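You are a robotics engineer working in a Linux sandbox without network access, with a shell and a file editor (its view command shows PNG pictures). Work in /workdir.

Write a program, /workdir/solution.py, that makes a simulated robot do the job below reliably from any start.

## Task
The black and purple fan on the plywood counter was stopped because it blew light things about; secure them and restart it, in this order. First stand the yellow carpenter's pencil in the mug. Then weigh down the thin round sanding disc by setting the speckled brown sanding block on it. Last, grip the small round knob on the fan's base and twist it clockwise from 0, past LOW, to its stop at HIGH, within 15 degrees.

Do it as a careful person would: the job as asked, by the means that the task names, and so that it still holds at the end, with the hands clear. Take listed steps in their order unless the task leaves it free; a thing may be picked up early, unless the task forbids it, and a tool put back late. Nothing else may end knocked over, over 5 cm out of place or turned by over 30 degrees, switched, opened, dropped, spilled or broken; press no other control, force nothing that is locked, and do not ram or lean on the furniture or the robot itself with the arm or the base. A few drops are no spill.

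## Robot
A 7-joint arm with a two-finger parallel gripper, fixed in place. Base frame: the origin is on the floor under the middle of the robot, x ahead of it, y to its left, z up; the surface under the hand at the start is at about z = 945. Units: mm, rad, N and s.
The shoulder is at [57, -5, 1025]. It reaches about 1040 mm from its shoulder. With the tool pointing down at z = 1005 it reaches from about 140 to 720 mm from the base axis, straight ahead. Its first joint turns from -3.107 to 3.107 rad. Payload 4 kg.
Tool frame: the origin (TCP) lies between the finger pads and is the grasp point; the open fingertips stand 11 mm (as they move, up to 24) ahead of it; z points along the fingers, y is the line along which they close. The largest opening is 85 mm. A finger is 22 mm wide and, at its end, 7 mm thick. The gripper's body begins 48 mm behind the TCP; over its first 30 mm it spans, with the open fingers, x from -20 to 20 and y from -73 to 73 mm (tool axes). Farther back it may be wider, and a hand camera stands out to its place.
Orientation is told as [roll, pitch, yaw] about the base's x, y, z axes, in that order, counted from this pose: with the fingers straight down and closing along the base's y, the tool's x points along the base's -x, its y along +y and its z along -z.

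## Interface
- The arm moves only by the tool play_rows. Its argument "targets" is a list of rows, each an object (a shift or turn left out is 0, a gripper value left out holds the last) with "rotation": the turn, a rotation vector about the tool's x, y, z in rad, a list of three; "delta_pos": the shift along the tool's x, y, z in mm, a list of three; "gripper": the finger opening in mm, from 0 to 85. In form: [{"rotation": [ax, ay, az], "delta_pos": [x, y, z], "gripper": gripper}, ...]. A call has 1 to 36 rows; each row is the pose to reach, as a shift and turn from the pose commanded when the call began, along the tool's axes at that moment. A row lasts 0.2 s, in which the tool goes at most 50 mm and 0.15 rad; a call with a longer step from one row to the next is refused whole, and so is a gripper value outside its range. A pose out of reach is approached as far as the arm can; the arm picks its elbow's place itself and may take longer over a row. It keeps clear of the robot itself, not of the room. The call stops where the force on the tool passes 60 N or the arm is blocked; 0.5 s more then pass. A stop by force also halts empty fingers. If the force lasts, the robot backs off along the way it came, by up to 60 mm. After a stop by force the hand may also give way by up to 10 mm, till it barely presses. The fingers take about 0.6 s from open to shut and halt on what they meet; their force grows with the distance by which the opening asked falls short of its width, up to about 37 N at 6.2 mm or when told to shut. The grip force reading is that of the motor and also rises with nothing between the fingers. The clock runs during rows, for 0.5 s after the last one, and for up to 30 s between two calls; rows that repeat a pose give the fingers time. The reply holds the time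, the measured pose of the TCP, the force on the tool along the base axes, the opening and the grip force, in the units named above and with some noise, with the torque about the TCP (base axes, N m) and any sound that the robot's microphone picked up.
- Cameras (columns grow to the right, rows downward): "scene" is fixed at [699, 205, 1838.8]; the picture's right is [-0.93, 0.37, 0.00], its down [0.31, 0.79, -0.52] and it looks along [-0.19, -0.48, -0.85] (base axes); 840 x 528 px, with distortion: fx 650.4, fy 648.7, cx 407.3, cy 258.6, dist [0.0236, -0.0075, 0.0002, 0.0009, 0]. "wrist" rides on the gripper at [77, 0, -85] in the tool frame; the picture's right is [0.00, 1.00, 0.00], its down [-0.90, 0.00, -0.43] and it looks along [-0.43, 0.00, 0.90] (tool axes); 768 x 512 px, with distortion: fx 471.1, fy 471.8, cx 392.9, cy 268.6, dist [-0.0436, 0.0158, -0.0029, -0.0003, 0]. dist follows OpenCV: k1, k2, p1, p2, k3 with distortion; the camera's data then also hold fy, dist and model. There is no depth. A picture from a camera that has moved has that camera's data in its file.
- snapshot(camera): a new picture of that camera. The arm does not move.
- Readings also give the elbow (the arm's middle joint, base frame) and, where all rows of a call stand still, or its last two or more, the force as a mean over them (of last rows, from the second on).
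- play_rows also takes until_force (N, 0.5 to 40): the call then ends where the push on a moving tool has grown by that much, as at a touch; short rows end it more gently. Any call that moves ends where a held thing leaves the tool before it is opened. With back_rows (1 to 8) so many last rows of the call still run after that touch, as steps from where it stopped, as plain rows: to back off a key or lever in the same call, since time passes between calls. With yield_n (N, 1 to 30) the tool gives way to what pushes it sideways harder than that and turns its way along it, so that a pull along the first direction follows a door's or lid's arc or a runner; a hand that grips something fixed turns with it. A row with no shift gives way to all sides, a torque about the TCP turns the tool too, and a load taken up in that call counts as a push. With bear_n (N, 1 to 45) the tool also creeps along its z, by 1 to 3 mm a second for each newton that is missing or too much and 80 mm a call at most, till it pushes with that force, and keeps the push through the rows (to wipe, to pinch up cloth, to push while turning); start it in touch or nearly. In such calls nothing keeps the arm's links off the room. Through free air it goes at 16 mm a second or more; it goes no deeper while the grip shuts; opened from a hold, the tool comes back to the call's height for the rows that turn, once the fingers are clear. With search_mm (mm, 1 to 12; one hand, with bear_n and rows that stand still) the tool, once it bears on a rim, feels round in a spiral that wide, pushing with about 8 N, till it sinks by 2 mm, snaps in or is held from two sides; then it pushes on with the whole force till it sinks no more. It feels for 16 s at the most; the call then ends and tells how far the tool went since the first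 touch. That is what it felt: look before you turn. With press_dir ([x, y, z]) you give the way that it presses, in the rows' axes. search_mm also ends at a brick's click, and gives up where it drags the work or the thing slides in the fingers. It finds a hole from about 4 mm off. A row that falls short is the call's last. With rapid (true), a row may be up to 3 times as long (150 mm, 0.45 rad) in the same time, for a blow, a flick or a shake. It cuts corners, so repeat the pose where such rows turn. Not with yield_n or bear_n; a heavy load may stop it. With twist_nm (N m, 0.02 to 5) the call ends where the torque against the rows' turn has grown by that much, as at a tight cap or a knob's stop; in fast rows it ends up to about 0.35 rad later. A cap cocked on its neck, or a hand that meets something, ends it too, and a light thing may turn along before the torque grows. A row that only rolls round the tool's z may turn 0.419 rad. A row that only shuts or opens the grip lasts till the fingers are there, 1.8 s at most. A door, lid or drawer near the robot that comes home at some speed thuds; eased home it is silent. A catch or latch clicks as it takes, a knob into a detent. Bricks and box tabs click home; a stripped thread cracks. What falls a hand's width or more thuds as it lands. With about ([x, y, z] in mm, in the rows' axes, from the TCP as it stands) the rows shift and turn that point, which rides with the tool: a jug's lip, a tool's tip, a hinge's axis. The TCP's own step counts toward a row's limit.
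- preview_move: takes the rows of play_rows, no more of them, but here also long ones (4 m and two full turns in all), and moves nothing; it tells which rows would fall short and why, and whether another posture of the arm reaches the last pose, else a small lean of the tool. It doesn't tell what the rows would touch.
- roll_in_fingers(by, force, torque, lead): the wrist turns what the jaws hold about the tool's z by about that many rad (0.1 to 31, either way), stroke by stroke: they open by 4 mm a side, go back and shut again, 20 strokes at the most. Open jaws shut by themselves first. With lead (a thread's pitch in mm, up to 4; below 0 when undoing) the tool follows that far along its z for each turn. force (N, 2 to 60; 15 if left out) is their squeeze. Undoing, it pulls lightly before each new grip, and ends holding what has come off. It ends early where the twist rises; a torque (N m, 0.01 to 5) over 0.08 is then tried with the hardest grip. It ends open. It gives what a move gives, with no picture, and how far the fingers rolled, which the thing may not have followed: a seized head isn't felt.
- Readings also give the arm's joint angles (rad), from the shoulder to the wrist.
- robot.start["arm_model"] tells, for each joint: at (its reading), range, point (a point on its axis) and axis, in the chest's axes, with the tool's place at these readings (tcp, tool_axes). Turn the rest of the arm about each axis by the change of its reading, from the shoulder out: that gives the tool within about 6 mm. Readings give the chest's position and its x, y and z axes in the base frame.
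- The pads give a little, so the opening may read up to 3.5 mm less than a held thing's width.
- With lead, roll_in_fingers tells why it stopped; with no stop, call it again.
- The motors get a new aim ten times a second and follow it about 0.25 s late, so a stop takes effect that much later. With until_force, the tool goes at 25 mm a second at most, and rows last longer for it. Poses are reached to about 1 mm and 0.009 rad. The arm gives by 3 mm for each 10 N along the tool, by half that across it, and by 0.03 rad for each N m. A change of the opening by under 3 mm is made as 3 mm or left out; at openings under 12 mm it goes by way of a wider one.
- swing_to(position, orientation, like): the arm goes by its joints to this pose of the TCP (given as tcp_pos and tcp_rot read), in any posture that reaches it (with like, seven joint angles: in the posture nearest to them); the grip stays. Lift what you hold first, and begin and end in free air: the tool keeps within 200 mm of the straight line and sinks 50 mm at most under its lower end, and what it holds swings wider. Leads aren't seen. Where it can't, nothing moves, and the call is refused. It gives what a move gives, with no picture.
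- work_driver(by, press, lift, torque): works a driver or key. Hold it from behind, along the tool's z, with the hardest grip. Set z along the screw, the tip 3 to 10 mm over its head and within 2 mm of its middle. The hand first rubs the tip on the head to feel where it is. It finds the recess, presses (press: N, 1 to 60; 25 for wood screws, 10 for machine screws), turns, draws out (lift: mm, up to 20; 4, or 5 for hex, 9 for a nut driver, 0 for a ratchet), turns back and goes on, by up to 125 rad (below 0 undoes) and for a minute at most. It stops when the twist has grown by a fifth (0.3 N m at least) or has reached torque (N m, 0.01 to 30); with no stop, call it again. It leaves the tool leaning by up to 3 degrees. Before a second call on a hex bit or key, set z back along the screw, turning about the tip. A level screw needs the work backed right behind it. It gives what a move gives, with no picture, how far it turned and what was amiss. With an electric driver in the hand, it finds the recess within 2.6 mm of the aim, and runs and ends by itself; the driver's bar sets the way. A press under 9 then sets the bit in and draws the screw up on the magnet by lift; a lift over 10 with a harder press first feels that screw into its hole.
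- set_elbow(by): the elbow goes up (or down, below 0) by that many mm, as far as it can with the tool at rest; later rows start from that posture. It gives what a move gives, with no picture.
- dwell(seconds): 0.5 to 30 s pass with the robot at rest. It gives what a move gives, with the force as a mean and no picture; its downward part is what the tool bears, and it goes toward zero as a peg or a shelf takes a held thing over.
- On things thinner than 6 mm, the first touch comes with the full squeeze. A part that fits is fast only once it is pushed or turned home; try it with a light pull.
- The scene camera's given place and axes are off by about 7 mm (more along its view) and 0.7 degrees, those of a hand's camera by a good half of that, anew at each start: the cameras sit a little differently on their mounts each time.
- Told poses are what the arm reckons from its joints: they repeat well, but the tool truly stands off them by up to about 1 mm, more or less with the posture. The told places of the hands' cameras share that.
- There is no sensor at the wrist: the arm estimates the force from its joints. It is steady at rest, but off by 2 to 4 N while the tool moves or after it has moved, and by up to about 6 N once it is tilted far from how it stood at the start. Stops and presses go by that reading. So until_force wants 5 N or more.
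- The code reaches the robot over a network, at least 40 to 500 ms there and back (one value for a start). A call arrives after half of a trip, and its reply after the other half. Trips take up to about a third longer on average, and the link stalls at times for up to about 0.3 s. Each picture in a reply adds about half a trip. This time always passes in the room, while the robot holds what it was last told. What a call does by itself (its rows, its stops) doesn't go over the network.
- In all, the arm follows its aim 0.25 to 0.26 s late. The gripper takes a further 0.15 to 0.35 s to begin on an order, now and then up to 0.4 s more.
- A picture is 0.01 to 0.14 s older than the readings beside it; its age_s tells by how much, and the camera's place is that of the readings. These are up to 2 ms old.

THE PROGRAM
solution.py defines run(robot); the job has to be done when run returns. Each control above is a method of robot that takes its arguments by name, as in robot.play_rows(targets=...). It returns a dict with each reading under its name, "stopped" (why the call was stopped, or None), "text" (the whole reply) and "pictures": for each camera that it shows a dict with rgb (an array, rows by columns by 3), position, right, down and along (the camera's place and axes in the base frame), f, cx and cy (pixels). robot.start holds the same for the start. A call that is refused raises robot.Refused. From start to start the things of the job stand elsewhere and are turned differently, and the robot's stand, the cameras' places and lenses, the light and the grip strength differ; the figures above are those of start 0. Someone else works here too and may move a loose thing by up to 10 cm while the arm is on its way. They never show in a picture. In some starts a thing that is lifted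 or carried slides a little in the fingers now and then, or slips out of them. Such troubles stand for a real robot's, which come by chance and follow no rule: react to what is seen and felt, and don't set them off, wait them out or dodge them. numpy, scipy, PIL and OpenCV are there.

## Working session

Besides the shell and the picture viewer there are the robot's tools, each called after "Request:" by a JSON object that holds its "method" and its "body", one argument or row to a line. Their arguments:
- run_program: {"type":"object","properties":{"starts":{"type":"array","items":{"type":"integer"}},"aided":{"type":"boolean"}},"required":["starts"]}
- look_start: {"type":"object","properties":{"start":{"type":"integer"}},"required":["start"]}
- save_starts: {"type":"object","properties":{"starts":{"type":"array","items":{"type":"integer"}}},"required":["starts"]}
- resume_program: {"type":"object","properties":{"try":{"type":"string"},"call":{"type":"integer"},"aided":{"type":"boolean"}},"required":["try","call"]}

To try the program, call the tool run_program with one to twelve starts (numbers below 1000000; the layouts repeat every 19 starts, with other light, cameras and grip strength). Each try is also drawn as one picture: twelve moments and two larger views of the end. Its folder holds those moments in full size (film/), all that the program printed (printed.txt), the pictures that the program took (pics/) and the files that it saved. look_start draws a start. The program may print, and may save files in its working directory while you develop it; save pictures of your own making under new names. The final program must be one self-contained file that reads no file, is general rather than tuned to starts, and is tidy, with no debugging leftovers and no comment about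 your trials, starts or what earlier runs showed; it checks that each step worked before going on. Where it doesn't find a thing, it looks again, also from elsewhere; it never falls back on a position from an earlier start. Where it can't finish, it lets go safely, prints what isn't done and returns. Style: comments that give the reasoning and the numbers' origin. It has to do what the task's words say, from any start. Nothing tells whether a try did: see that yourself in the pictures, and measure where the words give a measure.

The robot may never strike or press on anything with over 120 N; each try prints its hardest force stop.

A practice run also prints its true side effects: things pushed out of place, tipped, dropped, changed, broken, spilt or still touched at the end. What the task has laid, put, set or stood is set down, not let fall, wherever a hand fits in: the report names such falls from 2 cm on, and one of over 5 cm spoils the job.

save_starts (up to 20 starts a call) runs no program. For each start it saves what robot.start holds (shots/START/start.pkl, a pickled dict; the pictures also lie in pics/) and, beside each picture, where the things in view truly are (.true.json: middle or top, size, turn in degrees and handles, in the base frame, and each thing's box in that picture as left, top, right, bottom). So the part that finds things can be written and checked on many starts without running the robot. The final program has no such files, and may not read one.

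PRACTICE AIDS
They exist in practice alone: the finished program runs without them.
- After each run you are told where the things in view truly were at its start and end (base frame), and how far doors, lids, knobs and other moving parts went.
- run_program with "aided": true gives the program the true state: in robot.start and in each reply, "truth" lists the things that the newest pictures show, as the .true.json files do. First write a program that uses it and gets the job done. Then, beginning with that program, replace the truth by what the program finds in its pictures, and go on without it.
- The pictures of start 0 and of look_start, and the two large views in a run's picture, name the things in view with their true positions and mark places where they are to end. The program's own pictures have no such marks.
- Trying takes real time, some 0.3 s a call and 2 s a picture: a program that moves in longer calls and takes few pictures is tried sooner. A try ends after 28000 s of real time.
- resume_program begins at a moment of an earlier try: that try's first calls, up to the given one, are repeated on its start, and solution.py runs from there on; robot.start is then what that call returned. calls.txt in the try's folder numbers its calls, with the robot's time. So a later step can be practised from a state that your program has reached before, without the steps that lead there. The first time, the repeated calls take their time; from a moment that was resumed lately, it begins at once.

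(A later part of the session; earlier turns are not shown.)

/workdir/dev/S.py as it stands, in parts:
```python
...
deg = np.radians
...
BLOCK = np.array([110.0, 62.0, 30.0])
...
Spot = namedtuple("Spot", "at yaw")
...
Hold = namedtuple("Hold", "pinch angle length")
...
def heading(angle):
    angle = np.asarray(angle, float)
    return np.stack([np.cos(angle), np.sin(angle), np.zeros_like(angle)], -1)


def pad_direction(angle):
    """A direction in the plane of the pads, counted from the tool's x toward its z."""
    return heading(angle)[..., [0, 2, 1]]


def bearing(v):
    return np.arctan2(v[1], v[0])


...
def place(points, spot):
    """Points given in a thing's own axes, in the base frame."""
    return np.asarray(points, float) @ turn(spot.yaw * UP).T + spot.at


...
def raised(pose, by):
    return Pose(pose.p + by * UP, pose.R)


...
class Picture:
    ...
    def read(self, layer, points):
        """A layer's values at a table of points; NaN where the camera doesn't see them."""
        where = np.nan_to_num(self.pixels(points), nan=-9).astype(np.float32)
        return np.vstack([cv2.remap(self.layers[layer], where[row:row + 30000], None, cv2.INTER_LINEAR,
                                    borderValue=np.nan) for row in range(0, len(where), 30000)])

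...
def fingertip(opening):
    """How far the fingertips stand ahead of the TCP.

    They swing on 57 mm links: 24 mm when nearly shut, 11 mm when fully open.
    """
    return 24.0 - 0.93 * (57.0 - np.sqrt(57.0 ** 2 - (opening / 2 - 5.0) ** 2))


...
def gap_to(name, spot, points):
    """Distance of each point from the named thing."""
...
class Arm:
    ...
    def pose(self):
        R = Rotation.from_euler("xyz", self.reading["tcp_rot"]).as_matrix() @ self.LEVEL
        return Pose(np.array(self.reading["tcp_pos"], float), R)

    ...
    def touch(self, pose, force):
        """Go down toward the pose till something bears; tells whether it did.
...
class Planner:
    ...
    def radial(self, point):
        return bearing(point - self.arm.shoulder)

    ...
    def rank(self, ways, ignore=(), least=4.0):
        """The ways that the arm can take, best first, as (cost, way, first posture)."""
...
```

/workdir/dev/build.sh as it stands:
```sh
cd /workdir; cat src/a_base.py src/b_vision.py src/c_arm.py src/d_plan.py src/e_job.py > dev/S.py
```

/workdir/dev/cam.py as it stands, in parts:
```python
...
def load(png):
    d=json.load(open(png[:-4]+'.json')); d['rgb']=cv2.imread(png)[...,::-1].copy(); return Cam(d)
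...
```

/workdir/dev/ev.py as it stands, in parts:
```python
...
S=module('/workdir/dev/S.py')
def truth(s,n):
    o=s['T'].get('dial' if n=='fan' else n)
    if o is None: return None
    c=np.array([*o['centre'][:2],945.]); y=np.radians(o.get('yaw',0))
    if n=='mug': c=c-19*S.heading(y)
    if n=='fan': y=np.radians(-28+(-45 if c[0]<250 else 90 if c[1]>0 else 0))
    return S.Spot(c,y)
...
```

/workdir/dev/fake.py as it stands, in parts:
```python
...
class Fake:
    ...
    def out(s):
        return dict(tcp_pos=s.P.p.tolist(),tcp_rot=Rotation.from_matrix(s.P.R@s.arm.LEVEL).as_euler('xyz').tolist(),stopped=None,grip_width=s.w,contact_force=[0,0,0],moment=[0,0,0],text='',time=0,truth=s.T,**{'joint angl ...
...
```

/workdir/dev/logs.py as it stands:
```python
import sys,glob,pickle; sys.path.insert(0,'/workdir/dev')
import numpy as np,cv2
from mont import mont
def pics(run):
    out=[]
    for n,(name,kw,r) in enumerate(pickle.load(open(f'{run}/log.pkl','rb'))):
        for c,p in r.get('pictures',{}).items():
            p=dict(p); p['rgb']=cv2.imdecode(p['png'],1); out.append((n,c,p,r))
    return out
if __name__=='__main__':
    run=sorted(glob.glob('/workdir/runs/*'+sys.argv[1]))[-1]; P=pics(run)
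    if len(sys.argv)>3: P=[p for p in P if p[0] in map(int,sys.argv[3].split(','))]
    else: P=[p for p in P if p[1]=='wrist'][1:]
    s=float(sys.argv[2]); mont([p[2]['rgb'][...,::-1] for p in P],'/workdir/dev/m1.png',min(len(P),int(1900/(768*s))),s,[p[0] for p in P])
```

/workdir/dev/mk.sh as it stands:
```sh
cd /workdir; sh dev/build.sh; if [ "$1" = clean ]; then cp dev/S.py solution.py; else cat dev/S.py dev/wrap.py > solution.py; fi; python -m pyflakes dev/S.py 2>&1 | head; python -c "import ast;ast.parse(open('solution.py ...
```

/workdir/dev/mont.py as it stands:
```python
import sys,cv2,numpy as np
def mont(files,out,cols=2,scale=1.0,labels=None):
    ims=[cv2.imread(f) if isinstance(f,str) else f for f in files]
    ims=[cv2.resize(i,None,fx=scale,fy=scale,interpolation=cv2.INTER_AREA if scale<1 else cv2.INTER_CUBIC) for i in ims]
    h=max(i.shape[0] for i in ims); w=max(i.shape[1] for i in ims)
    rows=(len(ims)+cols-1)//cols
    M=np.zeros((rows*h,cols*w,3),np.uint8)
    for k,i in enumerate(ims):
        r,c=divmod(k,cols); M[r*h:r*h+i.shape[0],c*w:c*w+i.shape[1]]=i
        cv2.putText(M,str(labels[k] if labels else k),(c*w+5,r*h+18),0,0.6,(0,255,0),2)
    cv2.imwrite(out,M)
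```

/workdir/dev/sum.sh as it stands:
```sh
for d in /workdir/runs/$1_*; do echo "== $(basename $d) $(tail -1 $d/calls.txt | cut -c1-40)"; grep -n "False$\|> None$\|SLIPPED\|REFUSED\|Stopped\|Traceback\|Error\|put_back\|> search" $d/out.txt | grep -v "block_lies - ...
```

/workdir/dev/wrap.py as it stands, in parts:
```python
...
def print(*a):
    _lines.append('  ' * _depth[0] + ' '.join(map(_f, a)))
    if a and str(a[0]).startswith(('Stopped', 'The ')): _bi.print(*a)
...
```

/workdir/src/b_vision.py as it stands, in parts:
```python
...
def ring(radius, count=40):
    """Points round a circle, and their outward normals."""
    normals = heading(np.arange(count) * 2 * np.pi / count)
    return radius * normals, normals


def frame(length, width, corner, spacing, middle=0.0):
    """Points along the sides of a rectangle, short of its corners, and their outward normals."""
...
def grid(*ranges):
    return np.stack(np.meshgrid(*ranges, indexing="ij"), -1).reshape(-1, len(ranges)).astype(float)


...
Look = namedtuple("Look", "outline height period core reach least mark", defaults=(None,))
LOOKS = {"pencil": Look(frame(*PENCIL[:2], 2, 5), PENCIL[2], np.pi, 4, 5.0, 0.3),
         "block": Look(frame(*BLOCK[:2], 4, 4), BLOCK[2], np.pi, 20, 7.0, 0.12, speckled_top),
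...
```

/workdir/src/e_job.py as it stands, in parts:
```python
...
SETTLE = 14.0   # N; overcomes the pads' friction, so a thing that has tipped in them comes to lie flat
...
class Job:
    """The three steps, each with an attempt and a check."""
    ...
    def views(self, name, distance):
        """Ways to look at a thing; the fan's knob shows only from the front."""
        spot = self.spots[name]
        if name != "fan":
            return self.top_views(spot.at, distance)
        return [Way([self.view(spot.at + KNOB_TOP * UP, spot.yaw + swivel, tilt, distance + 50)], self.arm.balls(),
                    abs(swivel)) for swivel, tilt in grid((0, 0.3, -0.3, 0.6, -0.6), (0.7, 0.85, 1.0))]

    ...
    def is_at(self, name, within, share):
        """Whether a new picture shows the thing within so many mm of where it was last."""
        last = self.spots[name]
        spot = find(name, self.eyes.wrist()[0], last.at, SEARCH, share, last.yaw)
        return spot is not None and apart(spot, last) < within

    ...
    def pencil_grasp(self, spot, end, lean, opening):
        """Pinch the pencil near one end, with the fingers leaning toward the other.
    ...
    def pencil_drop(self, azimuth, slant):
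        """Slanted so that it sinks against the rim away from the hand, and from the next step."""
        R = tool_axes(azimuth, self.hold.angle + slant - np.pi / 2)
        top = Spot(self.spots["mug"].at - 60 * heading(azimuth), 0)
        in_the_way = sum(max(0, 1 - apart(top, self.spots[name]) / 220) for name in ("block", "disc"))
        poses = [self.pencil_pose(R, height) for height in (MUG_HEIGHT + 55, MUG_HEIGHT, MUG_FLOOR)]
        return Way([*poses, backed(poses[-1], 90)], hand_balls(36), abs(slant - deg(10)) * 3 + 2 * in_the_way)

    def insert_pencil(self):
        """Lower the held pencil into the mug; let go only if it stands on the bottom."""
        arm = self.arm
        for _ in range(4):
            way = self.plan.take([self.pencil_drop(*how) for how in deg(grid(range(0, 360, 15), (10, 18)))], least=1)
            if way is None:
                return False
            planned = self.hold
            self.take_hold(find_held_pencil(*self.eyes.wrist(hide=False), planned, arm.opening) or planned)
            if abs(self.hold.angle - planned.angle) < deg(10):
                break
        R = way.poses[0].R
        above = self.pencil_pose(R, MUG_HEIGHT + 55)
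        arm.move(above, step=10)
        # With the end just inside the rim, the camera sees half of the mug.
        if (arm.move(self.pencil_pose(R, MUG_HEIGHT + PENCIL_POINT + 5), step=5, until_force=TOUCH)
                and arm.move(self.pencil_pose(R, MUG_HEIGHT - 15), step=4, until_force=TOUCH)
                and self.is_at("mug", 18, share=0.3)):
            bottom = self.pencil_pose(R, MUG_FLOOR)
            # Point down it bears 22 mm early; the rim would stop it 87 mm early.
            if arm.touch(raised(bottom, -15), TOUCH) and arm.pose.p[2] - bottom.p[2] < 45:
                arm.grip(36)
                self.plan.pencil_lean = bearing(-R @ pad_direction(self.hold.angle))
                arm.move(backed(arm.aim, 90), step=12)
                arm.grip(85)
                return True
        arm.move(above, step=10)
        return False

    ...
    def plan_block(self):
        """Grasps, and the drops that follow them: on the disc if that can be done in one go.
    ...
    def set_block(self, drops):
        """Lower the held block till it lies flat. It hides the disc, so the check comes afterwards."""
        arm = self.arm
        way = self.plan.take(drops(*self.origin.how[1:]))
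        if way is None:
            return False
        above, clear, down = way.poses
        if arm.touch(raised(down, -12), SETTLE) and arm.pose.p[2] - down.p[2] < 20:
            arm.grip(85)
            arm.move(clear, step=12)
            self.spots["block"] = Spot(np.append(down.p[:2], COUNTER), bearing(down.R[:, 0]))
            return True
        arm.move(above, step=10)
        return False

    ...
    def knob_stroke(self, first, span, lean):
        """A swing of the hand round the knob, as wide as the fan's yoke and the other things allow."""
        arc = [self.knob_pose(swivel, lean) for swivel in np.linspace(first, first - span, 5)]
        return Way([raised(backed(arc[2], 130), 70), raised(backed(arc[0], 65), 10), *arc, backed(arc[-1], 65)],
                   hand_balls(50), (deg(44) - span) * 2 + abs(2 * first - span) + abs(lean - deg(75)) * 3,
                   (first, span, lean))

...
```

```bash
cd /workdir && grep -B14 -A24 "set_block -> False" runs/016_start96/out.txt | grep -v "fit \|wrist$" | cut -c1-110; python - <<'E'
import pickle,numpy as np
L=pickle.load(open('runs/016_start96/log.pkl','rb'))
for n in range(66,81):
    name,kw,r=L[n]
    b=[o for o in r.get('truth',[]) if 'block' in o['name']]
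    print(n,name,r.get('tcp_pos'),r.get('contact_force'),r.get('moment'),r.get('grip_width'),[(o['centre'],o.get('yaw'),o.get('tilt')) for o in b])
E
```

```text
  take -> Way[3.14 0.56 0.  ][ 516.2 -234.1 1070.6]
  close_in block -> Way[3.14 0.56 0.  ][ 515.8 -233.2 1070.6]
  is_at block -> True
  # 67 grip 62.3 [-1.6 -0.7  1.7]
> set_block
  # 69 swing t 162.9 [ 0.09  0.02 -0.07  1.72  0.63  0.76 -1.06]
  # 70 swing t 164.8 [-0.14  0.18  0.02  1.9   0.38  0.57 -0.65]
  take -> Way0.[ 548.2 -138.  1023.2]
  # 71 play_rows t 168.4 z 996.8 stopped in row 15: the force on the tool changed by as much  []
  # 73 play_rows t 171. z 997.1 stopped in row 7: the force on the tool changed by as much a []
set_block -> False
> put_back
  # 75 swing t 175.9 [-0.23  0.42  0.    1.45  0.59  1.22 -1.58]
  take -> Way0.[ 514.3 -270.3 1051.2]
  # 76 play_rows t 182.1 z 995.1 stopped in row 28: the force on the tool changed by as much  []
  # 78 play_rows t 184.8 z 995.3 stopped in row 7: the force on the tool changed by as much a []
  # 79 grip 84. [-1.1  0.5  0.9]
> inspect disc
  # 81 swing t 194.8 [-0.34  0.12 -0.07  1.4   0.01  1.28 -0.01]
  take -> Way0.[ 508.5 -127.4 1168.9]
block_lies -> False
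> inspect block
  # 83 swing t 197.2 [-0.46  0.13  0.04  1.38 -0.01  1.28  0.02]
  take -> Way0.[ 477.1 -226.1 1168.9]
> plan_block
> pick_block
  # 85 swing t 206.6 [-0.15  0.4  -0.    1.43  0.58  1.29 -1.61]
66 snapshot None None None None [([515.0, -274.0, 960.0], -94.0, 0)]
67 play_rows [514.4, -270.2, 971.4] [-1.6, -0.7, 1.7] [0.06, -0.22, 0.15] 62.3 [([514.0, -274.0, 960.0], -94.0, 0)]
68 play_rows [513.6, -269.9, 1031.8] [-0.9, -0.5, 1.0] [0.21, -0.05, 0.13] 61.9 [([514.0, -274.0, 1000.0], -93.0, 0)]
69 swing_to [582.0, -44.5, 1186.2] [0.4, -1.7, -0.2] [-0.01, -0.11, 0.22] 61.6 [([595.0, -48.0, 1153.0], -32.0, 14)]
70 swing_to [548.1, -138.7, 1023.3] [0.2, -0.5, -0.7] [-0.03, 0.09, 0.07] 61.6 [([551.0, -141.0, 988.0], -31.0, 3)]
71 play_rows [548.4, -137.7, 996.8] [1.0, -1.1, 2.4] [0.21, 0.3, 0.08] 61.6 [([552.0, -140.0, 962.0], -31.0, 0)]
72 play_rows [548.2, -137.3, 1000.5] [0.8, -1.6, 0.6] [0.21, 0.11, 0.2] 61.6 [([551.0, -140.0, 965.0], -31.0, 1)]
73 play_rows [548.6, -138.0, 997.1] [-0.1, -1.1, 1.5] [0.12, 0.11, 0.31] 61.6 [([552.0, -140.0, 962.0], -31.0, 0)]
74 play_rows [547.6, -137.5, 1022.9] [-1.0, -1.6, -0.3] [0.16, 0.01, 0.17] 61.6 [([551.0, -140.0, 987.0], -31.0, 0)]
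75 swing_to [514.1, -270.6, 1051.8] [0.3, 0.4, 0.5] [0.06, 0.15, -0.06] 61.6 [([514.0, -275.0, 1017.0], -92.0, 0)]
76 play_rows [514.1, -270.8, 995.1] [-1.2, 0.1, 1.3] [0.09, -0.05, 0.11] 61.6 [([514.0, -275.0, 960.0], -92.0, 0)]
77 play_rows [514.0, -270.8, 998.5] [-1.1, -0.4, -0.3] [0.12, -0.08, 0.17] 61.6 [([514.0, -275.0, 963.0], -92.0, 0)]
78 play_rows [514.5, -270.4, 995.3] [-1.0, 0.6, 1.2] [-0.03, -0.05, 0.15] 61.6 [([514.0, -275.0, 960.0], -92.0, 0)]
79 play_rows [514.5, -270.4, 995.3] [-1.1, 0.5, 0.9] [-0.03, -0.04, 0.16] 84.0 [([514.0, -275.0, 960.0], -92.0, 0)]
80 play_rows [515.6, -233.2, 1070.2] [-0.4, 1.0, 0.4] [-0.12, 0.01, -0.04] 84.0 [([514.0, -275.0, 960.0], -92.0, 0)]
```

```bash
cd /workdir && python - <<'E'
p='src/e_job.py'; s=open(p).read()
def rep(a,b):
    global s
    assert s.count(a)==1,(s.count(a),a)
    s=s.replace(a,b)
rep('''        if arm.touch(raised(down, -12), SETTLE) and arm.pose.p[2] - down.p[2] < 20:
''','''        # It may hang lower than it was gripped, by nearly its own height.
        if arm.touch(raised(down, -12), SETTLE) and arm.pose.p[2] - down.p[2] < BLOCK[2] + 10:
''')
rep('''        # With the end just inside the rim, the camera sees half of the mug.
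''','''        # With the end just under the rim, the camera sees half of the mug: the end is either
        # inside it (within 27 mm of its middle) or, if someone has moved it, beside it.
''')
rep('self.is_at("mug", 18, share=0.3)','self.is_at("mug", 27, share=0.3)')
open(p,'w').write(s)
E
sh dev/mk.sh 2>&1 | tail -1
for f in runs/016_*/out.txt; do grep -A2 REFUSED $f | grep -v wrist | sed "s/^ *//; s/REFUSED swing_to it found no way there; nothing moved/R/" | tr -s ' ' | tr '\n' ' ' | sed 's/ -- /\n/g' | sed "s|^|${f:14:3} |" | cut -c1-230; echo; done | awk '!seen[substr($0,1,40)]++' | head -30
```

```text
1224 dev/S.py
101 R from [-0.24 -0.18 -0.02 1.68 -0.28 1.44 0.98] to [-0.61 -0.25 0. 1.73 0. 1.31 -0. ] [ 315.7 -180.5 1168.9] take -> Way0.[ 315.7 -180.5 1168.9]
101 R from [-0.24 -0.18 -0.02 1.68 -0.29 1.44 0.97] to [-0.61 -0.25 0. 1.73 0. 1.31 -0. ] [ 316.6 -179.8 1168.9] take -> Way0.[ 316.6 -179.8 1168.9] 

102 R from [1.47 0.64 0.03 0.58 0.69 1.93 1.68] to [ 1.18 0.12 0. 1.03 -0.1 1.24 0.83] [ 242.3 517.9 1341.9] # 31 swing t 75.9 [ 0.77 0.28 0.02 1.19 -0.13 1.34 0.36] take -> Way0.[ 418.6 390.4 1168.9]
102 R from [ 0.77 0.28 0.02 1.19 -0.13 1.34 0.36] to [1.41 0.12 0. 1.03 0.48 1.59 1.25] [ 271.6 417.7 1315.2] # 35 swing t 91.5 [ 1.4 0.34 -0.05 1.07 0.62 1.47 1.97] take -> Way0.[ 302.9 497. 1225.2] 
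```

```bash
cd /workdir && python - <<'E'
import pickle,numpy as np
L=pickle.load(open('runs/016_start102/log.pkl','rb'))
for n in range(27,42):
    name,kw,r=L[n]
    if name!='snapshot': print(n,name,len(kw.get('targets',[])),r.get('time'),r.get('tcp_pos'),r.get('joint angles'),r['elbow'],r['stopped'],[l[:70] for l in r['text'].split('\n') if 'reach' in l])
E
```

```text
28 play_rows 8 60.6 [303.0, 495.5, 1224.7] [1.471, 0.644, 0.031, 0.579, 0.691, 1.93, 1.681] [90.0, 251.2, 1361.0] None []
29 play_rows 36 68.8 [277.4, 517.5, 1273.4] [1.232, 0.319, -0.082, 0.862, 0.234, 1.499, 1.129] [109.0, 122.1, 1423.8] None []
30 play_rows 21 73.7 [242.6, 517.4, 1342.2] [1.103, 0.126, -0.089, 1.031, -0.084, 1.243, 0.824] [88.0, 44.1, 1442.2] None []
31 swing_to 0 75.9 [418.3, 390.2, 1169.1] [0.768, 0.281, 0.019, 1.192, -0.129, 1.344, 0.365] [147.9, 77.0, 1429.0] None []
33 play_rows 36 84.6 [293.0, 419.1, 1286.6] [1.058, 0.169, -0.325, 1.044, 0.457, 1.573, 1.052] [99.0, 57.0, 1440.0] None []
34 play_rows 7 87.9 [271.4, 417.6, 1315.1] [0.702, 0.23, -1.023, 1.004, 0.768, 1.702, 1.089] [134.8, 51.9, 1436.0] None []
35 swing_to 0 91.5 [302.8, 497.0, 1224.8] [1.401, 0.344, -0.052, 1.07, 0.621, 1.466, 1.967] [89.1, 139.0, 1421.0] None []
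37 play_rows 1 92.7 [302.1, 496.2, 1225.8] [1.398, 0.347, -0.054, 1.058, 0.614, 1.48, 1.976] [89.9, 140.1, 1421.1] None []
38 play_rows 6 94.5 [301.9, 496.7, 1197.2] [1.395, 0.339, -0.059, 1.161, 0.623, 1.403, 1.92] [90.2, 137.0, 1422.0] None []
39 play_rows 11 97.4 [300.5, 496.2, 1155.5] [1.391, 0.339, -0.065, 1.295, 0.642, 1.295, 1.836] [89.9, 136.1, 1422.0] None []
41 play_rows 35 105.0 [296.0, 495.1, 1080.6] [1.429, 0.363, -0.026, 1.504, 0.693, 1.11, 1.682] [86.2, 146.9, 1418.0] stopped in row 33: the force on the tool changed by as much as was asked; the commanded pose now lies on the row's line, as far along as the tool got []
```

Request:
{"method": "run_program", "body": {
  "starts": [105,106,107,108,109,110,111,112,113],
  "aided": true
}}

```text
start 105: the program ran to its end; ended at 228 s after 92 calls; force stops 0; side effects: none; picture: runs/017_start105/film.png
truly, at the start (base frame, mm): carpenter pencil middle [210.0, -398.0, 948.0], turned -124.0 degrees; mug middle [322.0, -301.0, 992.0], turned -46.0 degrees; sanding block middle [356.0, -697.0, 960.0], turned -31.0 degrees; spare sanding disc middle [588.0, -721.0, 946.0], turned 104.0 degrees; jobsite fan speed dial middle [192.0, -916.0, 995.0], turned to 0.0 degrees (shut 0.0, open 120.0)
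truly, at the end (base frame, mm): carpenter pencil middle [321.0, -282.0, 1016.0], turned 28.0 degrees; mug middle [322.0, -301.0, 992.0], turned -46.0 degrees; sanding block middle [589.0, -722.0, 962.0], turned -54.0 degrees; spare sanding disc middle [588.0, -721.0, 946.0], turned 104.0 degrees; jobsite fan speed dial middle [191.0, -916.0, 995.0], turned to 120.0 degrees (shut 0.0, open 120.0)
truly, parts that move: jobsite fan speed dial turns from 0 (shut) to 120 (open) degrees: 0 at the start, 0 to 120 on the way, 120 at the end; jobsite fan rotor turns from 0 (shut) to 360 (open) degrees: 0 at the start, 0 to 205113 on the way, 205113 at the end; jobsite fan head turns from -20 (shut) to 60 (open) degrees: 27 at the start, 27 to 27.2 on the way, 27.2 at the end; jobsite fan battery release catch turns from 0 (shut) to 14 (open) degrees: -0 at the start, -0 to -0 on the way, -0 at the end

start 106: the program ran to its end; ended at 258 s after 98 calls; force stops 0; side effects: none; picture: runs/017_start106/film.png
truly, at the start (base frame, mm): carpenter pencil middle [392.0, -247.0, 948.0], turned 69.0 degrees; mug middle [432.0, 107.0, 992.0], turned -6.0 degrees; sanding block middle [506.0, -174.0, 960.0], turned 26.0 degrees; spare sanding disc middle [582.0, -26.0, 946.0], turned 173.0 degrees; jobsite fan speed dial middle [620.0, -512.0, 995.0], turned to 0.0 degrees (shut 0.0, open 120.0)
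truly, at the end (base frame, mm): carpenter pencil middle [417.0, 133.0, 1031.0], turned -90.0 degrees; mug middle [432.0, 107.0, 992.0], turned -6.0 degrees; sanding block middle [582.0, -26.0, 962.0], turned 27.0 degrees; spare sanding disc middle [582.0, -26.0, 946.0], turned 173.0 degrees; jobsite fan speed dial middle [620.0, -511.0, 995.0], turned to 120.0 degrees (shut 0.0, open 120.0)
truly, parts that move: jobsite fan speed dial turns from 0 (shut) to 120 (open) degrees: 0 at the start, 0 to 120 on the way, 120 at the end; jobsite fan rotor turns from 0 (shut) to 360 (open) degrees: 0 at the start, 0 to 219707 on the way, 219707 at the end; jobsite fan head turns from -20 (shut) to 60 (open) degrees: 27 at the start, 27 to 27.2 on the way, 27.2 at the end; jobsite fan battery release catch turns from 0 (shut) to 14 (open) degrees: -0 at the start, -0 to -0 on the way, -0 at the end

start 107: the program ran to its end; ended at 226 s after 90 calls; force stops 0; side effects: none; picture: runs/017_start107/film.png
truly, at the start (base frame, mm): carpenter pencil middle [441.0, -344.0, 948.0], turned 95.0 degrees; mug middle [462.0, -83.0, 992.0], turned 23.0 degrees; sanding block middle [627.0, -259.0, 960.0], turned 88.0 degrees; spare sanding disc middle [653.0, -123.0, 946.0], turned -107.0 degrees; jobsite fan speed dial middle [601.0, -512.0, 995.0], turned to 0.0 degrees (shut 0.0, open 120.0)
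truly, at the end (base frame, mm): carpenter pencil middle [447.0, -77.0, 1016.0], turned 83.0 degrees; mug middle [462.0, -83.0, 992.0], turned 23.0 degrees; sanding block middle [656.0, -126.0, 962.0], turned 151.0 degrees; spare sanding disc middle [653.0, -123.0, 946.0], turned -107.0 degrees; jobsite fan speed dial middle [601.0, -511.0, 995.0], turned to 120.0 degrees (shut 0.0, open 120.0); jobsite fan rotor middle [652.0, -539.0, 1201.0], turned to 226033.2 degrees (shut 0.0, open 360.0); jobsite fan head middle [659.0, -542.0, 1197.0], turned to 27.2 degrees (shut -20.0, open 60.0)
truly, parts that move: jobsite fan speed dial turns from 0 (shut) to 120 (open) degrees: 0 at the start, 0 to 120 on the way, 120 at the end; jobsite fan rotor turns from 0 (shut) to 360 (open) degrees: 0 at the start, 0 to 226033 on the way, 226033 at the end; jobsite fan head turns from -20 (shut) to 60 (open) degrees: 27 at the start, 27 to 27.2 on the way, 27.2 at the end; jobsite fan battery release catch turns from 0 (shut) to 14 (open) degrees: -0 at the start, -0 to -0 on the way, -0 at the end

start 108: the program ran to its end; ended at 263 s after 108 calls; force stops 0; side effects: none; picture: runs/017_start108/film.png
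truly, at the start (base frame, mm): carpenter pencil middle [372.0, -313.0, 948.0], turned -119.0 degrees; mug middle [496.0, 40.0, 992.0], turned -65.0 degrees; sanding block middle [599.0, -186.0, 960.0], turned -64.0 degrees; spare sanding disc middle [753.0, -167.0, 946.0], turned 38.0 degrees; jobsite fan speed dial middle [552.0, -512.0, 995.0], turned to 0.0 degrees (shut 0.0, open 120.0); jobsite fan rotor middle [603.0, -539.0, 1201.0], turned to 0.0 degrees (shut 0.0, open 360.0); jobsite fan head middle [610.0, -543.0, 1197.0], turned to 27.0 degrees (shut -20.0, open 60.0)
truly, at the end (base frame, mm): carpenter pencil middle [488.0, 79.0, 1031.0], turned -90.0 degrees; mug middle [496.0, 40.0, 992.0], turned -65.0 degrees; sanding block middle [754.0, -169.0, 962.0], turned -44.0 degrees; spare sanding disc middle [753.0, -167.0, 946.0], turned 38.0 degrees; jobsite fan speed dial middle [552.0, -514.0, 995.0], turned to 120.0 degrees (shut 0.0, open 120.0); jobsite fan rotor middle [603.0, -541.0, 1201.0], turned to 287545.1 degrees (shut 0.0, open 360.0); jobsite fan head middle [609.0, -544.0, 1197.0], turned to 27.3 degrees (shut -20.0, open 60.0)
truly, parts that move: jobsite fan speed dial turns from 0 (shut) to 120 (open) degrees: 0 at the start, 0 to 120 on the way, 120 at the end; jobsite fan rotor turns from 0 (shut) to 360 (open) degrees: 0 at the start, 0 to 287545 on the way, 287545 at the end; jobsite fan head turns from -20 (shut) to 60 (open) degrees: 27 at the start, 27 to 27.3 on the way, 27.3 at the end; jobsite fan battery release catch turns from 0 (shut) to 14 (open) degrees: -0 at the start, -0 to -0 on the way, -0 at the end

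start 109: the program ran to its end; ended at 230 s after 87 calls; force stops 0; side effects: none; picture: runs/017_start109/film.png
truly, at the start (base frame, mm): carpenter pencil middle [427.0, -306.0, 948.0], turned -62.0 degrees; mug middle [767.0, 79.0, 992.0], turned 109.0 degrees; sanding block middle [677.0, -150.0, 960.0], turned -8.0 degrees; spare sanding disc middle [864.0, -76.0, 946.0], turned 167.0 degrees; jobsite fan speed dial middle [838.0, -512.0, 995.0], turned to 0.0 degrees (shut 0.0, open 120.0)
truly, at the end (base frame, mm): carpenter pencil middle [790.0, 79.0, 1031.0], turned -133.0 degrees; mug middle [767.0, 79.0, 992.0], turned 109.0 degrees; sanding block middle [867.0, -76.0, 962.0], turned -5.0 degrees; spare sanding disc middle [864.0, -76.0, 946.0], turned 167.0 degrees; jobsite fan speed dial middle [838.0, -513.0, 995.0], turned to 120.0 degrees (shut 0.0, open 120.0)
truly, parts that move: jobsite fan speed dial turns from 0 (shut) to 120 (open) degrees: 0 at the start, 0 to 120 on the way, 120 at the end; jobsite fan rotor turns from 0 (shut) to 360 (open) degrees: 0 at the start, 0 to 171478 on the way, 171478 at the end; jobsite fan head turns from -20 (shut) to 60 (open) degrees: 27 at the start, 27 to 27.2 on the way, 27.2 at the end; jobsite fan battery release catch turns from 0 (shut) to 14 (open) degrees: -0 at the start, -0 to -0 on the way, -0 at the end

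start 110: the program ran to its end; ended at 232 s after 92 calls; force stops 0; side effects: none; picture: runs/017_start110/film.png
truly, at the start (base frame, mm): carpenter pencil middle [352.0, -306.0, 948.0], turned 59.0 degrees; mug middle [534.0, -119.0, 992.0], turned -78.0 degrees; sanding block middle [519.0, -255.0, 960.0], turned -79.0 degrees; spare sanding disc middle [626.0, 31.0, 946.0], turned 177.0 degrees; jobsite fan speed dial middle [594.0, -512.0, 995.0], turned to 0.0 degrees (shut 0.0, open 120.0)
truly, at the end (base frame, mm): carpenter pencil middle [537.0, -83.0, 1020.0], turned 68.0 degrees; mug middle [534.0, -119.0, 992.0], turned -78.0 degrees; sanding block middle [625.0, 31.0, 962.0], turned -12.0 degrees; spare sanding disc middle [626.0, 31.0, 946.0], turned 177.0 degrees; jobsite fan speed dial middle [594.0, -512.0, 995.0], turned to 120.0 degrees (shut 0.0, open 120.0); jobsite fan rotor middle [645.0, -539.0, 1201.0], turned to 244569.9 degrees (shut 0.0, open 360.0); jobsite fan head middle [652.0, -543.0, 1197.0], turned to 27.2 degrees (shut -20.0, open 60.0)
truly, parts that move: jobsite fan speed dial turns from 0 (shut) to 120 (open) degrees: 0 at the start, 0 to 120 on the way, 120 at the end; jobsite fan rotor turns from 0 (shut) to 360 (open) degrees: 0 at the start, 0 to 244570 on the way, 244570 at the end; jobsite fan head turns from -20 (shut) to 60 (open) degrees: 27 at the start, 27 to 27.2 on the way, 27.2 at the end; peninsula far cabinet top drawer slides from 0 (shut) to 410 (open) mm: 0 at the start, 0 to 0 on the way, 0 at the end; jobsite fan battery release catch turns from 0 (shut) to 14 (open) degrees: -0 at the start, -0 to -0 on the way, -0 at the end

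start 111: the program ran to its end; ended at 259 s after 111 calls; force stops 0; side effects: none; picture: runs/017_start111/film.png
truly, at the start (base frame, mm): carpenter pencil middle [457.0, -290.0, 948.0], turned 68.0 degrees; mug middle [507.0, 31.0, 992.0], turned 71.0 degrees; sanding block middle [562.0, -320.0, 960.0], turned 88.0 degrees; spare sanding disc middle [697.0, -177.0, 946.0], turned -38.0 degrees; jobsite fan speed dial middle [654.0, -562.0, 995.0], turned to 0.0 degrees (shut 0.0, open 120.0)
truly, at the end (base frame, mm): carpenter pencil middle [503.0, 27.0, 1016.0], turned 77.0 degrees; mug middle [507.0, 31.0, 992.0], turned 71.0 degrees; sanding block middle [697.0, -178.0, 962.0], turned 149.0 degrees; spare sanding disc middle [697.0, -177.0, 946.0], turned -38.0 degrees; jobsite fan speed dial middle [654.0, -563.0, 995.0], turned to 120.0 degrees (shut 0.0, open 120.0)
truly, parts that move: jobsite fan speed dial turns from 0 (shut) to 120 (open) degrees: 0 at the start, 0 to 120 on the way, 120 at the end; jobsite fan rotor turns from 0 (shut) to 360 (open) degrees: 0 at the start, 0 to 215039 on the way, 215039 at the end; jobsite fan head turns from -20 (shut) to 60 (open) degrees: 27 at the start, 27 to 27.2 on the way, 27.2 at the end; jobsite fan battery release catch turns from 0 (shut) to 14 (open) degrees: -0 at the start, -0 to -0 on the way, -0 at the end

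start 112: the program ran to its end; ended at 221 s after 89 calls; force stops 0; side effects: none; picture: runs/017_start112/film.png
truly, at the start (base frame, mm): carpenter pencil middle [454.0, -302.0, 948.0], turned 110.0 degrees; mug middle [506.0, -41.0, 992.0], turned -71.0 degrees; sanding block middle [645.0, -289.0, 960.0], turned -179.0 degrees; spare sanding disc middle [722.0, -78.0, 946.0], turned -151.0 degrees; jobsite fan speed dial middle [681.0, -512.0, 995.0], turned to 0.0 degrees (shut 0.0, open 120.0)
truly, at the end (base frame, mm): carpenter pencil middle [505.0, -12.0, 1016.0], turned 74.0 degrees; mug middle [506.0, -41.0, 992.0], turned -71.0 degrees; sanding block middle [726.0, -76.0, 962.0], turned -172.0 degrees; spare sanding disc middle [722.0, -78.0, 946.0], turned -150.0 degrees; jobsite fan speed dial middle [681.0, -511.0, 995.0], turned to 120.0 degrees (shut 0.0, open 120.0)
truly, parts that move: jobsite fan speed dial turns from 0 (shut) to 120 (open) degrees: 0 at the start, 0 to 120 on the way, 120 at the end; jobsite fan rotor turns from 0 (shut) to 360 (open) degrees: 0 at the start, 0 to 206838 on the way, 206838 at the end; jobsite fan head turns from -20 (shut) to 60 (open) degrees: 27 at the start, 27 to 27.2 on the way, 27.2 at the end; jobsite fan battery release catch turns from 0 (shut) to 14 (open) degrees: -0 at the start, -0 to -0 on the way, -0 at the end

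start 113: the program ran to its end; ended at 228 s after 87 calls; force stops 0; side effects: none; picture: runs/017_start113/film.png
truly, at the start (base frame, mm): carpenter pencil middle [35.0, -489.0, 948.0], turned -52.0 degrees; mug middle [500.0, -452.0, 992.0], turned 49.0 degrees; sanding block middle [224.0, -446.0, 960.0], turned 47.0 degrees; spare sanding disc middle [424.0, -600.0, 946.0], turned 149.0 degrees; jobsite fan speed dial middle [156.0, -880.0, 995.0], turned to 0.0 degrees (shut 0.0, open 120.0)
truly, at the end (base frame, mm): carpenter pencil middle [513.0, -463.0, 1031.0], turned -166.0 degrees; mug middle [500.0, -452.0, 992.0], turned 49.0 degrees; sanding block middle [425.0, -599.0, 962.0], turned 106.0 degrees; spare sanding disc middle [424.0, -600.0, 946.0], turned 149.0 degrees; jobsite fan speed dial middle [155.0, -880.0, 995.0], turned to 120.0 degrees (shut 0.0, open 120.0)
truly, parts that move: jobsite fan speed dial turns from 0 (shut) to 120 (open) degrees: 0 at the start, 0 to 120 on the way, 120 at the end; jobsite fan rotor turns from 0 (shut) to 360 (open) degrees: 0 at the start, 0 to 155057 on the way, 155057 at the end; jobsite fan head turns from -20 (shut) to 60 (open) degrees: 27 at the start, 27 to 27.2 on the way, 27.2 at the end; jobsite fan battery release catch turns from 0 (shut) to 14 (open) degrees: -0 at the start, -0 to -0 on the way, -0 at the end
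```

```bash
cd /workdir && sh dev/sum.sh 017 | grep -v '^$' | cut -c1-260; cat > dev/marg.py <<'E'
import sys,re,glob,collections,numpy as np
D=collections.defaultdict(list)
for f in sorted(sum((glob.glob(f'/workdir/runs/{p}_*/out.txt') for p in sys.argv[1:]),[])):
    L=open(f).read().split('\n'); ctx=''
    for i,l in enumerate(L):
        m=re.match(r'\s*fit (\w+) \[.*?\] ([-\d.]+) shown ([\d.]+) err \[(.*?)\]',l)
        if not m: continue
        name,sc,sh,e=m[1],float(m[2]),float(m[3]),np.hypot(*map(float,m[4].split()))
        nxt=L[i+1].strip()
        if i<7: k='scene'
        elif nxt.startswith(('is_at','close_in')): k=nxt.split()[0]
        elif 'wrist' in L[i-1] or 'camera_error' in L[i-1]: k='inspect'
        else: continue
        D[k,name].append((sc/max(sh,.01),sh,e,f.split('/')[-2][9:]))
for k in sorted(D):
    a=np.array([x[:3] for x in D[k]]); print(*k,len(a),'score',np.percentile(a[:,0],[0,10,50]).round(2),D[k][a[:,0].argmin()][3],'shown',np.percentile(a[:,1],[0,10,50]).round(2),'err',np.percentile(a[:,2],[50,90,100]).round(1),D[k][a[:,2].argmax()][3])
E
python dev/marg.py 016 017
```

```text
== 017_start105 91 228.0 s swing_to
54: REFUSED swing_to it found no way there; nothing moved from [-1.38 0.32 0.04 0.81 -0.22 1.69 1.13] to [-1.51 0.25 0. 1.44 -0.87 1.86 -1.19] [ 305.7 -289.2 1215.5];
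== 017_start106 98 258.0 s swing_to
7:> search pencil;
== 017_start107 90 225.5 s swing_to
== 017_start108 108 262.4 s swing_to
7:> search pencil;
== 017_start109 87 230.0 s swing_to
16:find_pointer -> None;17:> search fan;
== 017_start110 92 231.7 s swing_to
== 017_start111 111 259.3 s swing_to
95:pick_block -> False;
== 017_start112 89 220.6 s swing_to
== 017_start113 87 228.1 s swing_to
15:find_pointer -> None;16:> search fan;
close_in block 17 score [0.33 0.37 0.47] 113 shown [1. 1. 1.] err [1.5 2.1 3.1] 101
close_in pencil 32 score [0.87 0.92 1.  ] 108 shown [1. 1. 1.] err [1.1 2.2 2.4] 97
inspect block 33 score [0.27 0.35 0.43] 103 shown [1. 1. 1.] err [1.7 2.6 3.8] 109
inspect disc 31 score [0.54 0.58 0.95] 108 shown [1. 1. 1.] err [1.2 3.  6.6] 97
inspect fan 34 score [0.15 0.41 0.45] 113 shown [1. 1. 1.] err [4.1 5.9 7.4] 97
inspect mug 110 score [0.21 0.28 0.38] 107 shown [0.93 1.   1.  ] err [2.1 3.2 3.6] 103
inspect pencil 41 score [0.   0.66 1.  ] 106 shown [0.42 0.8  1.  ] err [  1.7  12.  390.5] 106
is_at block 16 score [0.37 0.41 0.59] 96 shown [0.5  0.63 0.65] err [1.4 2.7 4.4] 99
is_at mug 76 score [0.   0.   0.02] 103 shown [0.4  0.47 0.57] err [110.1 149.4 157.5] 101
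is_at pencil 32 score [0.79 0.86 1.  ] 108 shown [0.92 1.   1.  ] err [1.1 1.8 1.9] 97
scene block 16 score [0.17 0.21 0.28] 98 shown [1. 1. 1.] err [13.  23.4 26.2] 107
scene disc 16 score [0.47 0.56 0.93] 110 shown [1. 1. 1.] err [12.6 18.4 20.5] 97
scene fan 16 score [0.28 0.42 0.5 ] 102 shown [1. 1. 1.] err [15.1 22.  23.9] 109
scene mug 16 score [0.1  0.11 0.18] 103 shown [1. 1. 1.] err [11.8 16.  17.9] 97
scene pencil 16 score [0.18 0.24 0.53] 106 shown [1. 1. 1.] err [14.2 24.8 31.5] 109
```

```bash
cd /workdir && for s in 109 113; do sed -n '6,32p' runs/017_start$s/out.txt | grep -v "swing t\|fit mug\|fit block" | cut -c1-110 | head -17; done; sed -n '84,108p' runs/017_start111/out.txt | grep -v "swing t\|wrist$" | cut -c1-110; python - <<'E'
import sys,glob; sys.path.insert(0,'dev')
from logs import pics; from mont import mont
ims=[];lab=[]
for s in (109,113):
    for n,c,p,r in pics(f'runs/017_start{s}')[3:6]: ims.append(p['rgb'][...,::-1].copy()); lab.append(f'{s}:{n}')
mont(ims,'dev/m1.png',3,0.75,lab)
E
```

```text
 fit fan [ 850.2 -491.4  332.9] 0.43 shown 1.00 err [12.2 20.6] true yaw None z 995.0
> inspect fan
  take -> Way0.[ 623.9 -375.8 1113.3]
  # 4 wrist
  camera_error -> [ 2.04  0.37 -5.21]
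   fit fan [ 843.5 -513.5  330.8] 0.6 shown 1.00 err [ 5.51 -1.5 ] true yaw None z 995.0
find_pointer -> None
> search fan
  take -> Way0.[ 512.1  -84.7 1380. ]
  # 6 wrist
  camera_error -> [ 2.76 -0.16 -5.88]
   fit fan [ 841.8 -513.9  331.8] 0.35 shown 1.00 err [ 3.76 -1.87] true yaw None z 995.0
> inspect fan
  take -> Way0.[ 656.9 -414.6 1183.4]
  # 8 wrist
  camera_error -> [ 2.68 -0.16 -5.88]
   fit fan [ 841.4 -510.   330. ] 0.46 shown 1.00 err [3.42 2.02] true yaw None z 995.0
 fit fan [ 150.8 -881.   286.6] 0.46 shown 1.00 err [-5.21 -1.  ] true yaw None z 995.0
> inspect fan
  take -> Way0.[  78.4 -637.4 1113.3]
  # 3 wrist
  camera_error -> [ 3.36  1.48 -5.52]
   fit fan [ 152.3 -883.5  287.4] 0.56 shown 1.00 err [-3.66 -3.52] true yaw None z 995.0
find_pointer -> None
> search fan
  take -> Way0.[ 203.3 -437.3 1380. ]
  # 5 wrist
  camera_error -> [ 3.52  1.76 -5.6 ]
   fit fan [ 154.8 -880.4  289.5] 0.15 shown 1.00 err [-1.25 -0.42] true yaw None z 995.0
> inspect fan
  take -> Way0.[  84.6 -682.7 1183.4]
  # 7 wrist
  camera_error -> [ 4.76  0.64 -6.68]
   fit fan [ 151.2 -881.1  287.4] 0.46 shown 1.00 err [-4.84 -1.15] true yaw None z 995.0
   fit block [ 562.3 -319.6   87.6] 0.43 shown 1.00 err [0.31 0.43] true yaw 88.0 z 960.0
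   fit mug [594.3 -88.2   0. ] 0. shown 0.33 err [  93.5 -101.2] true yaw 71.0 z 992.0
> plan_block
> pick_block
  take -> Way[3.14 0.56 0.  ][ 564.  -279.9 1070.6]
   fit block [ 561.8 -319.2   88.4] 0.4 shown 1.00 err [-0.25  0.83] true yaw 88.0 z 960.0
  close_in block -> Way[3.14 0.56 0.  ][ 562.9 -279.4 1070.6]
  # 43 play_rows t 110.7 z 988.9 stopped in row 22: the force on the tool changed by as much  []
pick_block -> False
> inspect disc
  take -> Way0.[ 655.4 -165.6 1168.9]
   fit disc [ 697.2 -177.8    0. ] 0.99 shown 1.00 err [ 0.25 -0.77] true yaw -38.0 z 946.0
   fit block [ 591.  -266.    87.2] 0.22 shown 0.80 err [-2.02  0.02] true yaw 87.0 z 960.0
   fit mug [559.3 -72.7   0. ] 0. shown 0.50 err [ 58.5 -85.8] true yaw 71.0 z 992.0
 fit block [ 618.4 -248.4   -4.7] 0.04 shown 0.82 err [25.4 17.6] true yaw 87.0 z 960.0
block_lies -> False
> inspect block
  take -> Way0.[ 524.9 -295.8 1168.9]
```

View /workdir/dev/m1.png

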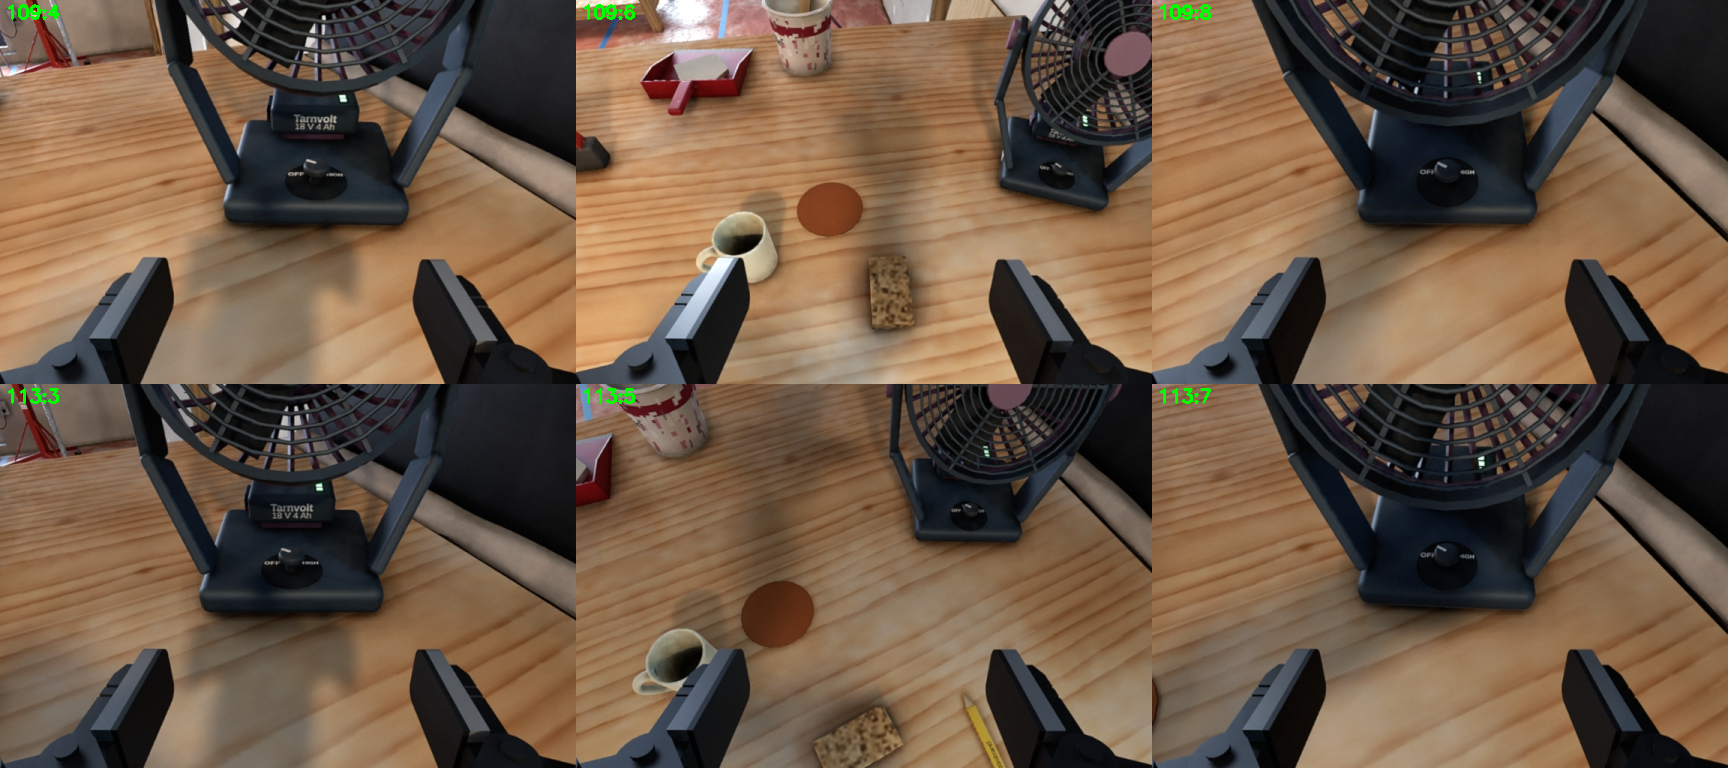

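```bash
cd /workdir && python - <<'E'
p='src/e_job.py'; s=open(p).read()
def rep(a,b):
    global s
    assert s.count(a)==1,(s.count(a),a)
    s=s.replace(a,b)
rep('''                    abs(swivel)) for swivel, tilt in grid((0, 0.3, -0.3, 0.6, -0.6), (0.7, 0.85, 1.0))]''',
'''                    abs(swivel) + 3 * tilt) for swivel, tilt in grid((0, 0.3, -0.3, 0.6, -0.6), (0.7, 0.85))]''')
rep('''"""Ways to look at a thing; the fan's knob shows only from the front."""''','''"""Ways to look at a thing. The fan's knob is seen from the front, as steeply as the head allows."""''')
open(p,'w').write(s)
p='src/b_vision.py'; s=open(p).read()
rep("np.pi, 4, 5.0, 0.3)","np.pi, 4, 5.0, 0.15)")
open(p,'w').write(s)
E
sh dev/mk.sh 2>&1 | tail -1
cat > dev/mc.py <<'E'
from ev import *
from fake import Fake
from multiprocessing import Pool
cv2.setNumThreads(0)
def spots_of(f):
    T={o['name'].split()[-1]:o for o in f.T}
    for o in json.load(open(f'/workdir/shots/{f.i}/pics/000_wrist.true.json'))['things']: T.setdefault(o['name'].split()[-1],o)
    return {n:truth(dict(T=T),n) for n in S.LOOKS}
def foot(n,sp):
    if n=='fan': P=S.frame(200,196,0,6,62)[0]
    elif n=='mug': P=np.vstack([S.ring(39)[0],[[x,y,0] for x in (50,60,70,77) for y in (-6,6)]])
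    elif n=='disc': P=np.vstack([S.ring(r,60)[0] for r in (62.5,50,35,20)])
    elif n=='pencil': P=S.frame(180,15,0,5)[0]
    else: P=np.vstack([S.frame(110*k,62*k,0,5)[0] for k in (1,.7,.4)])
    return S.place(P,sp)
from scipy.spatial.distance import cdist
def one(a):
    i,what,seed=a; rng=np.random.default_rng(seed*1000+i); f=Fake(S,i); f.i=i; sp=spots_of(f)
    if sp['fan'] is None: return None
    room=sp['fan'].yaw+np.radians(28)
    for _ in range(200):
        if what=='none': break
        new=S.Spot(sp[what].at+rng.uniform(50,100)*S.heading(rng.uniform(0,7)),sp[what].yaw)
        edge=((foot(what,new)-sp['fan'].at)@S.heading(room)).min()
        if all(cdist(foot(what,new),foot(n,sp[n])).min()>8 and (n!='fan' or S.gap_to('fan',sp[n],foot(what,new)+[0,0,15]).min()>5) for n in sp if n!=what and not(n=='pencil' and what!='mug')) and np.linalg.norm(new.at[:2])>330: sp[what]=new; break
    J=S.Job(f); J.spots.update(sp); J.plan.middle=np.median([s.at for s in sp.values()],0); out=[]
    R=J.plan.rank([J.pencil_grasp(sp['pencil'],*h) for h in S.grid((0,np.pi),S.deg([15,25,33,42,50]),(36,27))],least=2)
    if not R: out.append('nopencil'); lean=S.deg(42)
    else: lean=R[0][1].how[1]
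    J.hold=S.Hold([-11,0,S.fingertip(15)]+2.5*S.pad_direction(lean-np.pi/2),lean+0.05,118)
    R=J.plan.rank([J.pencil_drop(*h) for h in S.deg(S.grid(range(0,360,15),(10,18)))],least=1)
    if not R: out.append('nodrop'); J.plan.pencil_lean=0
    else: J.plan.pencil_lean=S.bearing(-R[0][1].poses[0].R@S.pad_direction(J.hold.angle))
    try:
        ways,drops=J.plan_block()
        if drops!=J.drops_on_disc: out.append('park'); J.spots['block']=S.Spot(sp['disc'].at,J.plan.radial(sp['disc'].at))
        else:
            w=J.plan.rank(ways,ignore=['block'])[0][1]; d=J.plan.rank(drops(*w.how[1:]),ignore=['block'])[0][1].poses[-1]
            J.spots['block']=S.Spot(sp['disc'].at,S.bearing(d.R[:,0]))
    except S.Unfinished: out.append('noblock'); J.spots['block']=S.Spot(sp['disc'].at,0)
    if not J.plan.rank([J.knob_stroke(*h) for h in J.KNOB_HOWS] if hasattr(J,'KNOB_HOWS') else [J.knob_stroke(*h) for h in S.deg(S.grid((21,16,8,0,-8),(42,32,22,14),(68,75,82)))],least=3): out.append('noknob')
    return i,what,seed,out,sp
if __name__=='__main__':
    N=int(sys.argv[1]); whats=sys.argv[2:]
    R=[r for r in Pool(2).map(one,[(i,w,s) for w in whats for i in range(19) for s in range(1 if w=='none' else N)],1) if r]
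    for w in whats:
        r=[x for x in R if x[1]==w]; print(w,len(r),{k:[(x[0],x[2]) for x in r if k in x[3]] for k in ('nopencil','nodrop','park','noblock','noknob') if any(k in x[3] for x in r)})
    pickle.dump([(*x[:4],{k:tuple(v) for k,v in x[4].items()}) for x in R],open('mc.pkl','wb'))
E
cd dev; time timeout 570 python mc.py 3 none block pencil mug disc
```

```text
1224 dev/S.pyTraceback (most recent call last):
  File "/workdir/dev/mc.py", line 45, in <module>
    R=[r for r in Pool(2).map(one,[(i,w,s) for w in whats for i in range(19) for s in range(1 if w=='none' else N)],1) if r]
                  ~~~~~~~~~~~^^^^^^^^^^^^^^^^^^^^^^^^^^^^^^^^^^^^^^^^^^^^^^^^^^^^^^^^^^^^^^^^^^^^^^^^^^^^^^^^^^^^^^^^^
    return self._map_async(func, iterable, mapstar, chunksize).get()
           ~~~~~~~~~~~~~~~~~~~~~~~~~~~~~~~~~~~~~~~~~~~~~~~~~~~~~~~^^
    raise self._value
multiprocessing.pool.MaybeEncodingError: Error sending result: '[(0, 'none', 0, [], {'pencil': Spot(at=array([ 614., -264.,  945.]), yaw=np.float64(-0.19198621771937624)), 'block': Spot(at=array([ 472., -258.,  945.]), yaw=np.float64(1.2042771838760873)), 'disc': Spot(at=array([ 740., -127.,  945.]), yaw=np.float64(-3.141592653589793)), 'mug': Spot(at=array([ 625.02774516, -122.23392153,  945.        ]), yaw=np.float64(-1.413716694115407)), 'fan': Spot(at=array([ 747., -539.,  945.]), yaw=np.float64(-0.4886921905584123))})]'. Reason: 'PicklingError("Can't pickle <class 'S.Spot'>: it's not the same object as S.Spot")'

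real	5m24.816s
user	10m26.981s
sys	0m2.316s
```

```bash
cd /workdir/dev; sed -i 's/return i,what,seed,out,sp$/return i,what,seed,out,{k:tuple(v) for k,v in sp.items()}/' mc.py; time timeout 570 python mc.py 3 none block pencil mug disc
```

```text
none 19 {'park': [(4, 0)]}
block 57 {'nopencil': [(1, 0), (16, 0), (16, 1)]}
pencil 57 {'park': [(4, 0), (4, 1), (4, 2)]}
mug 57 {'noknob': [(9, 2)]}
disc 57 {'park': [(4, 1)]}
real	5m50.171s
user	10m37.670s
sys	0m2.577s
```

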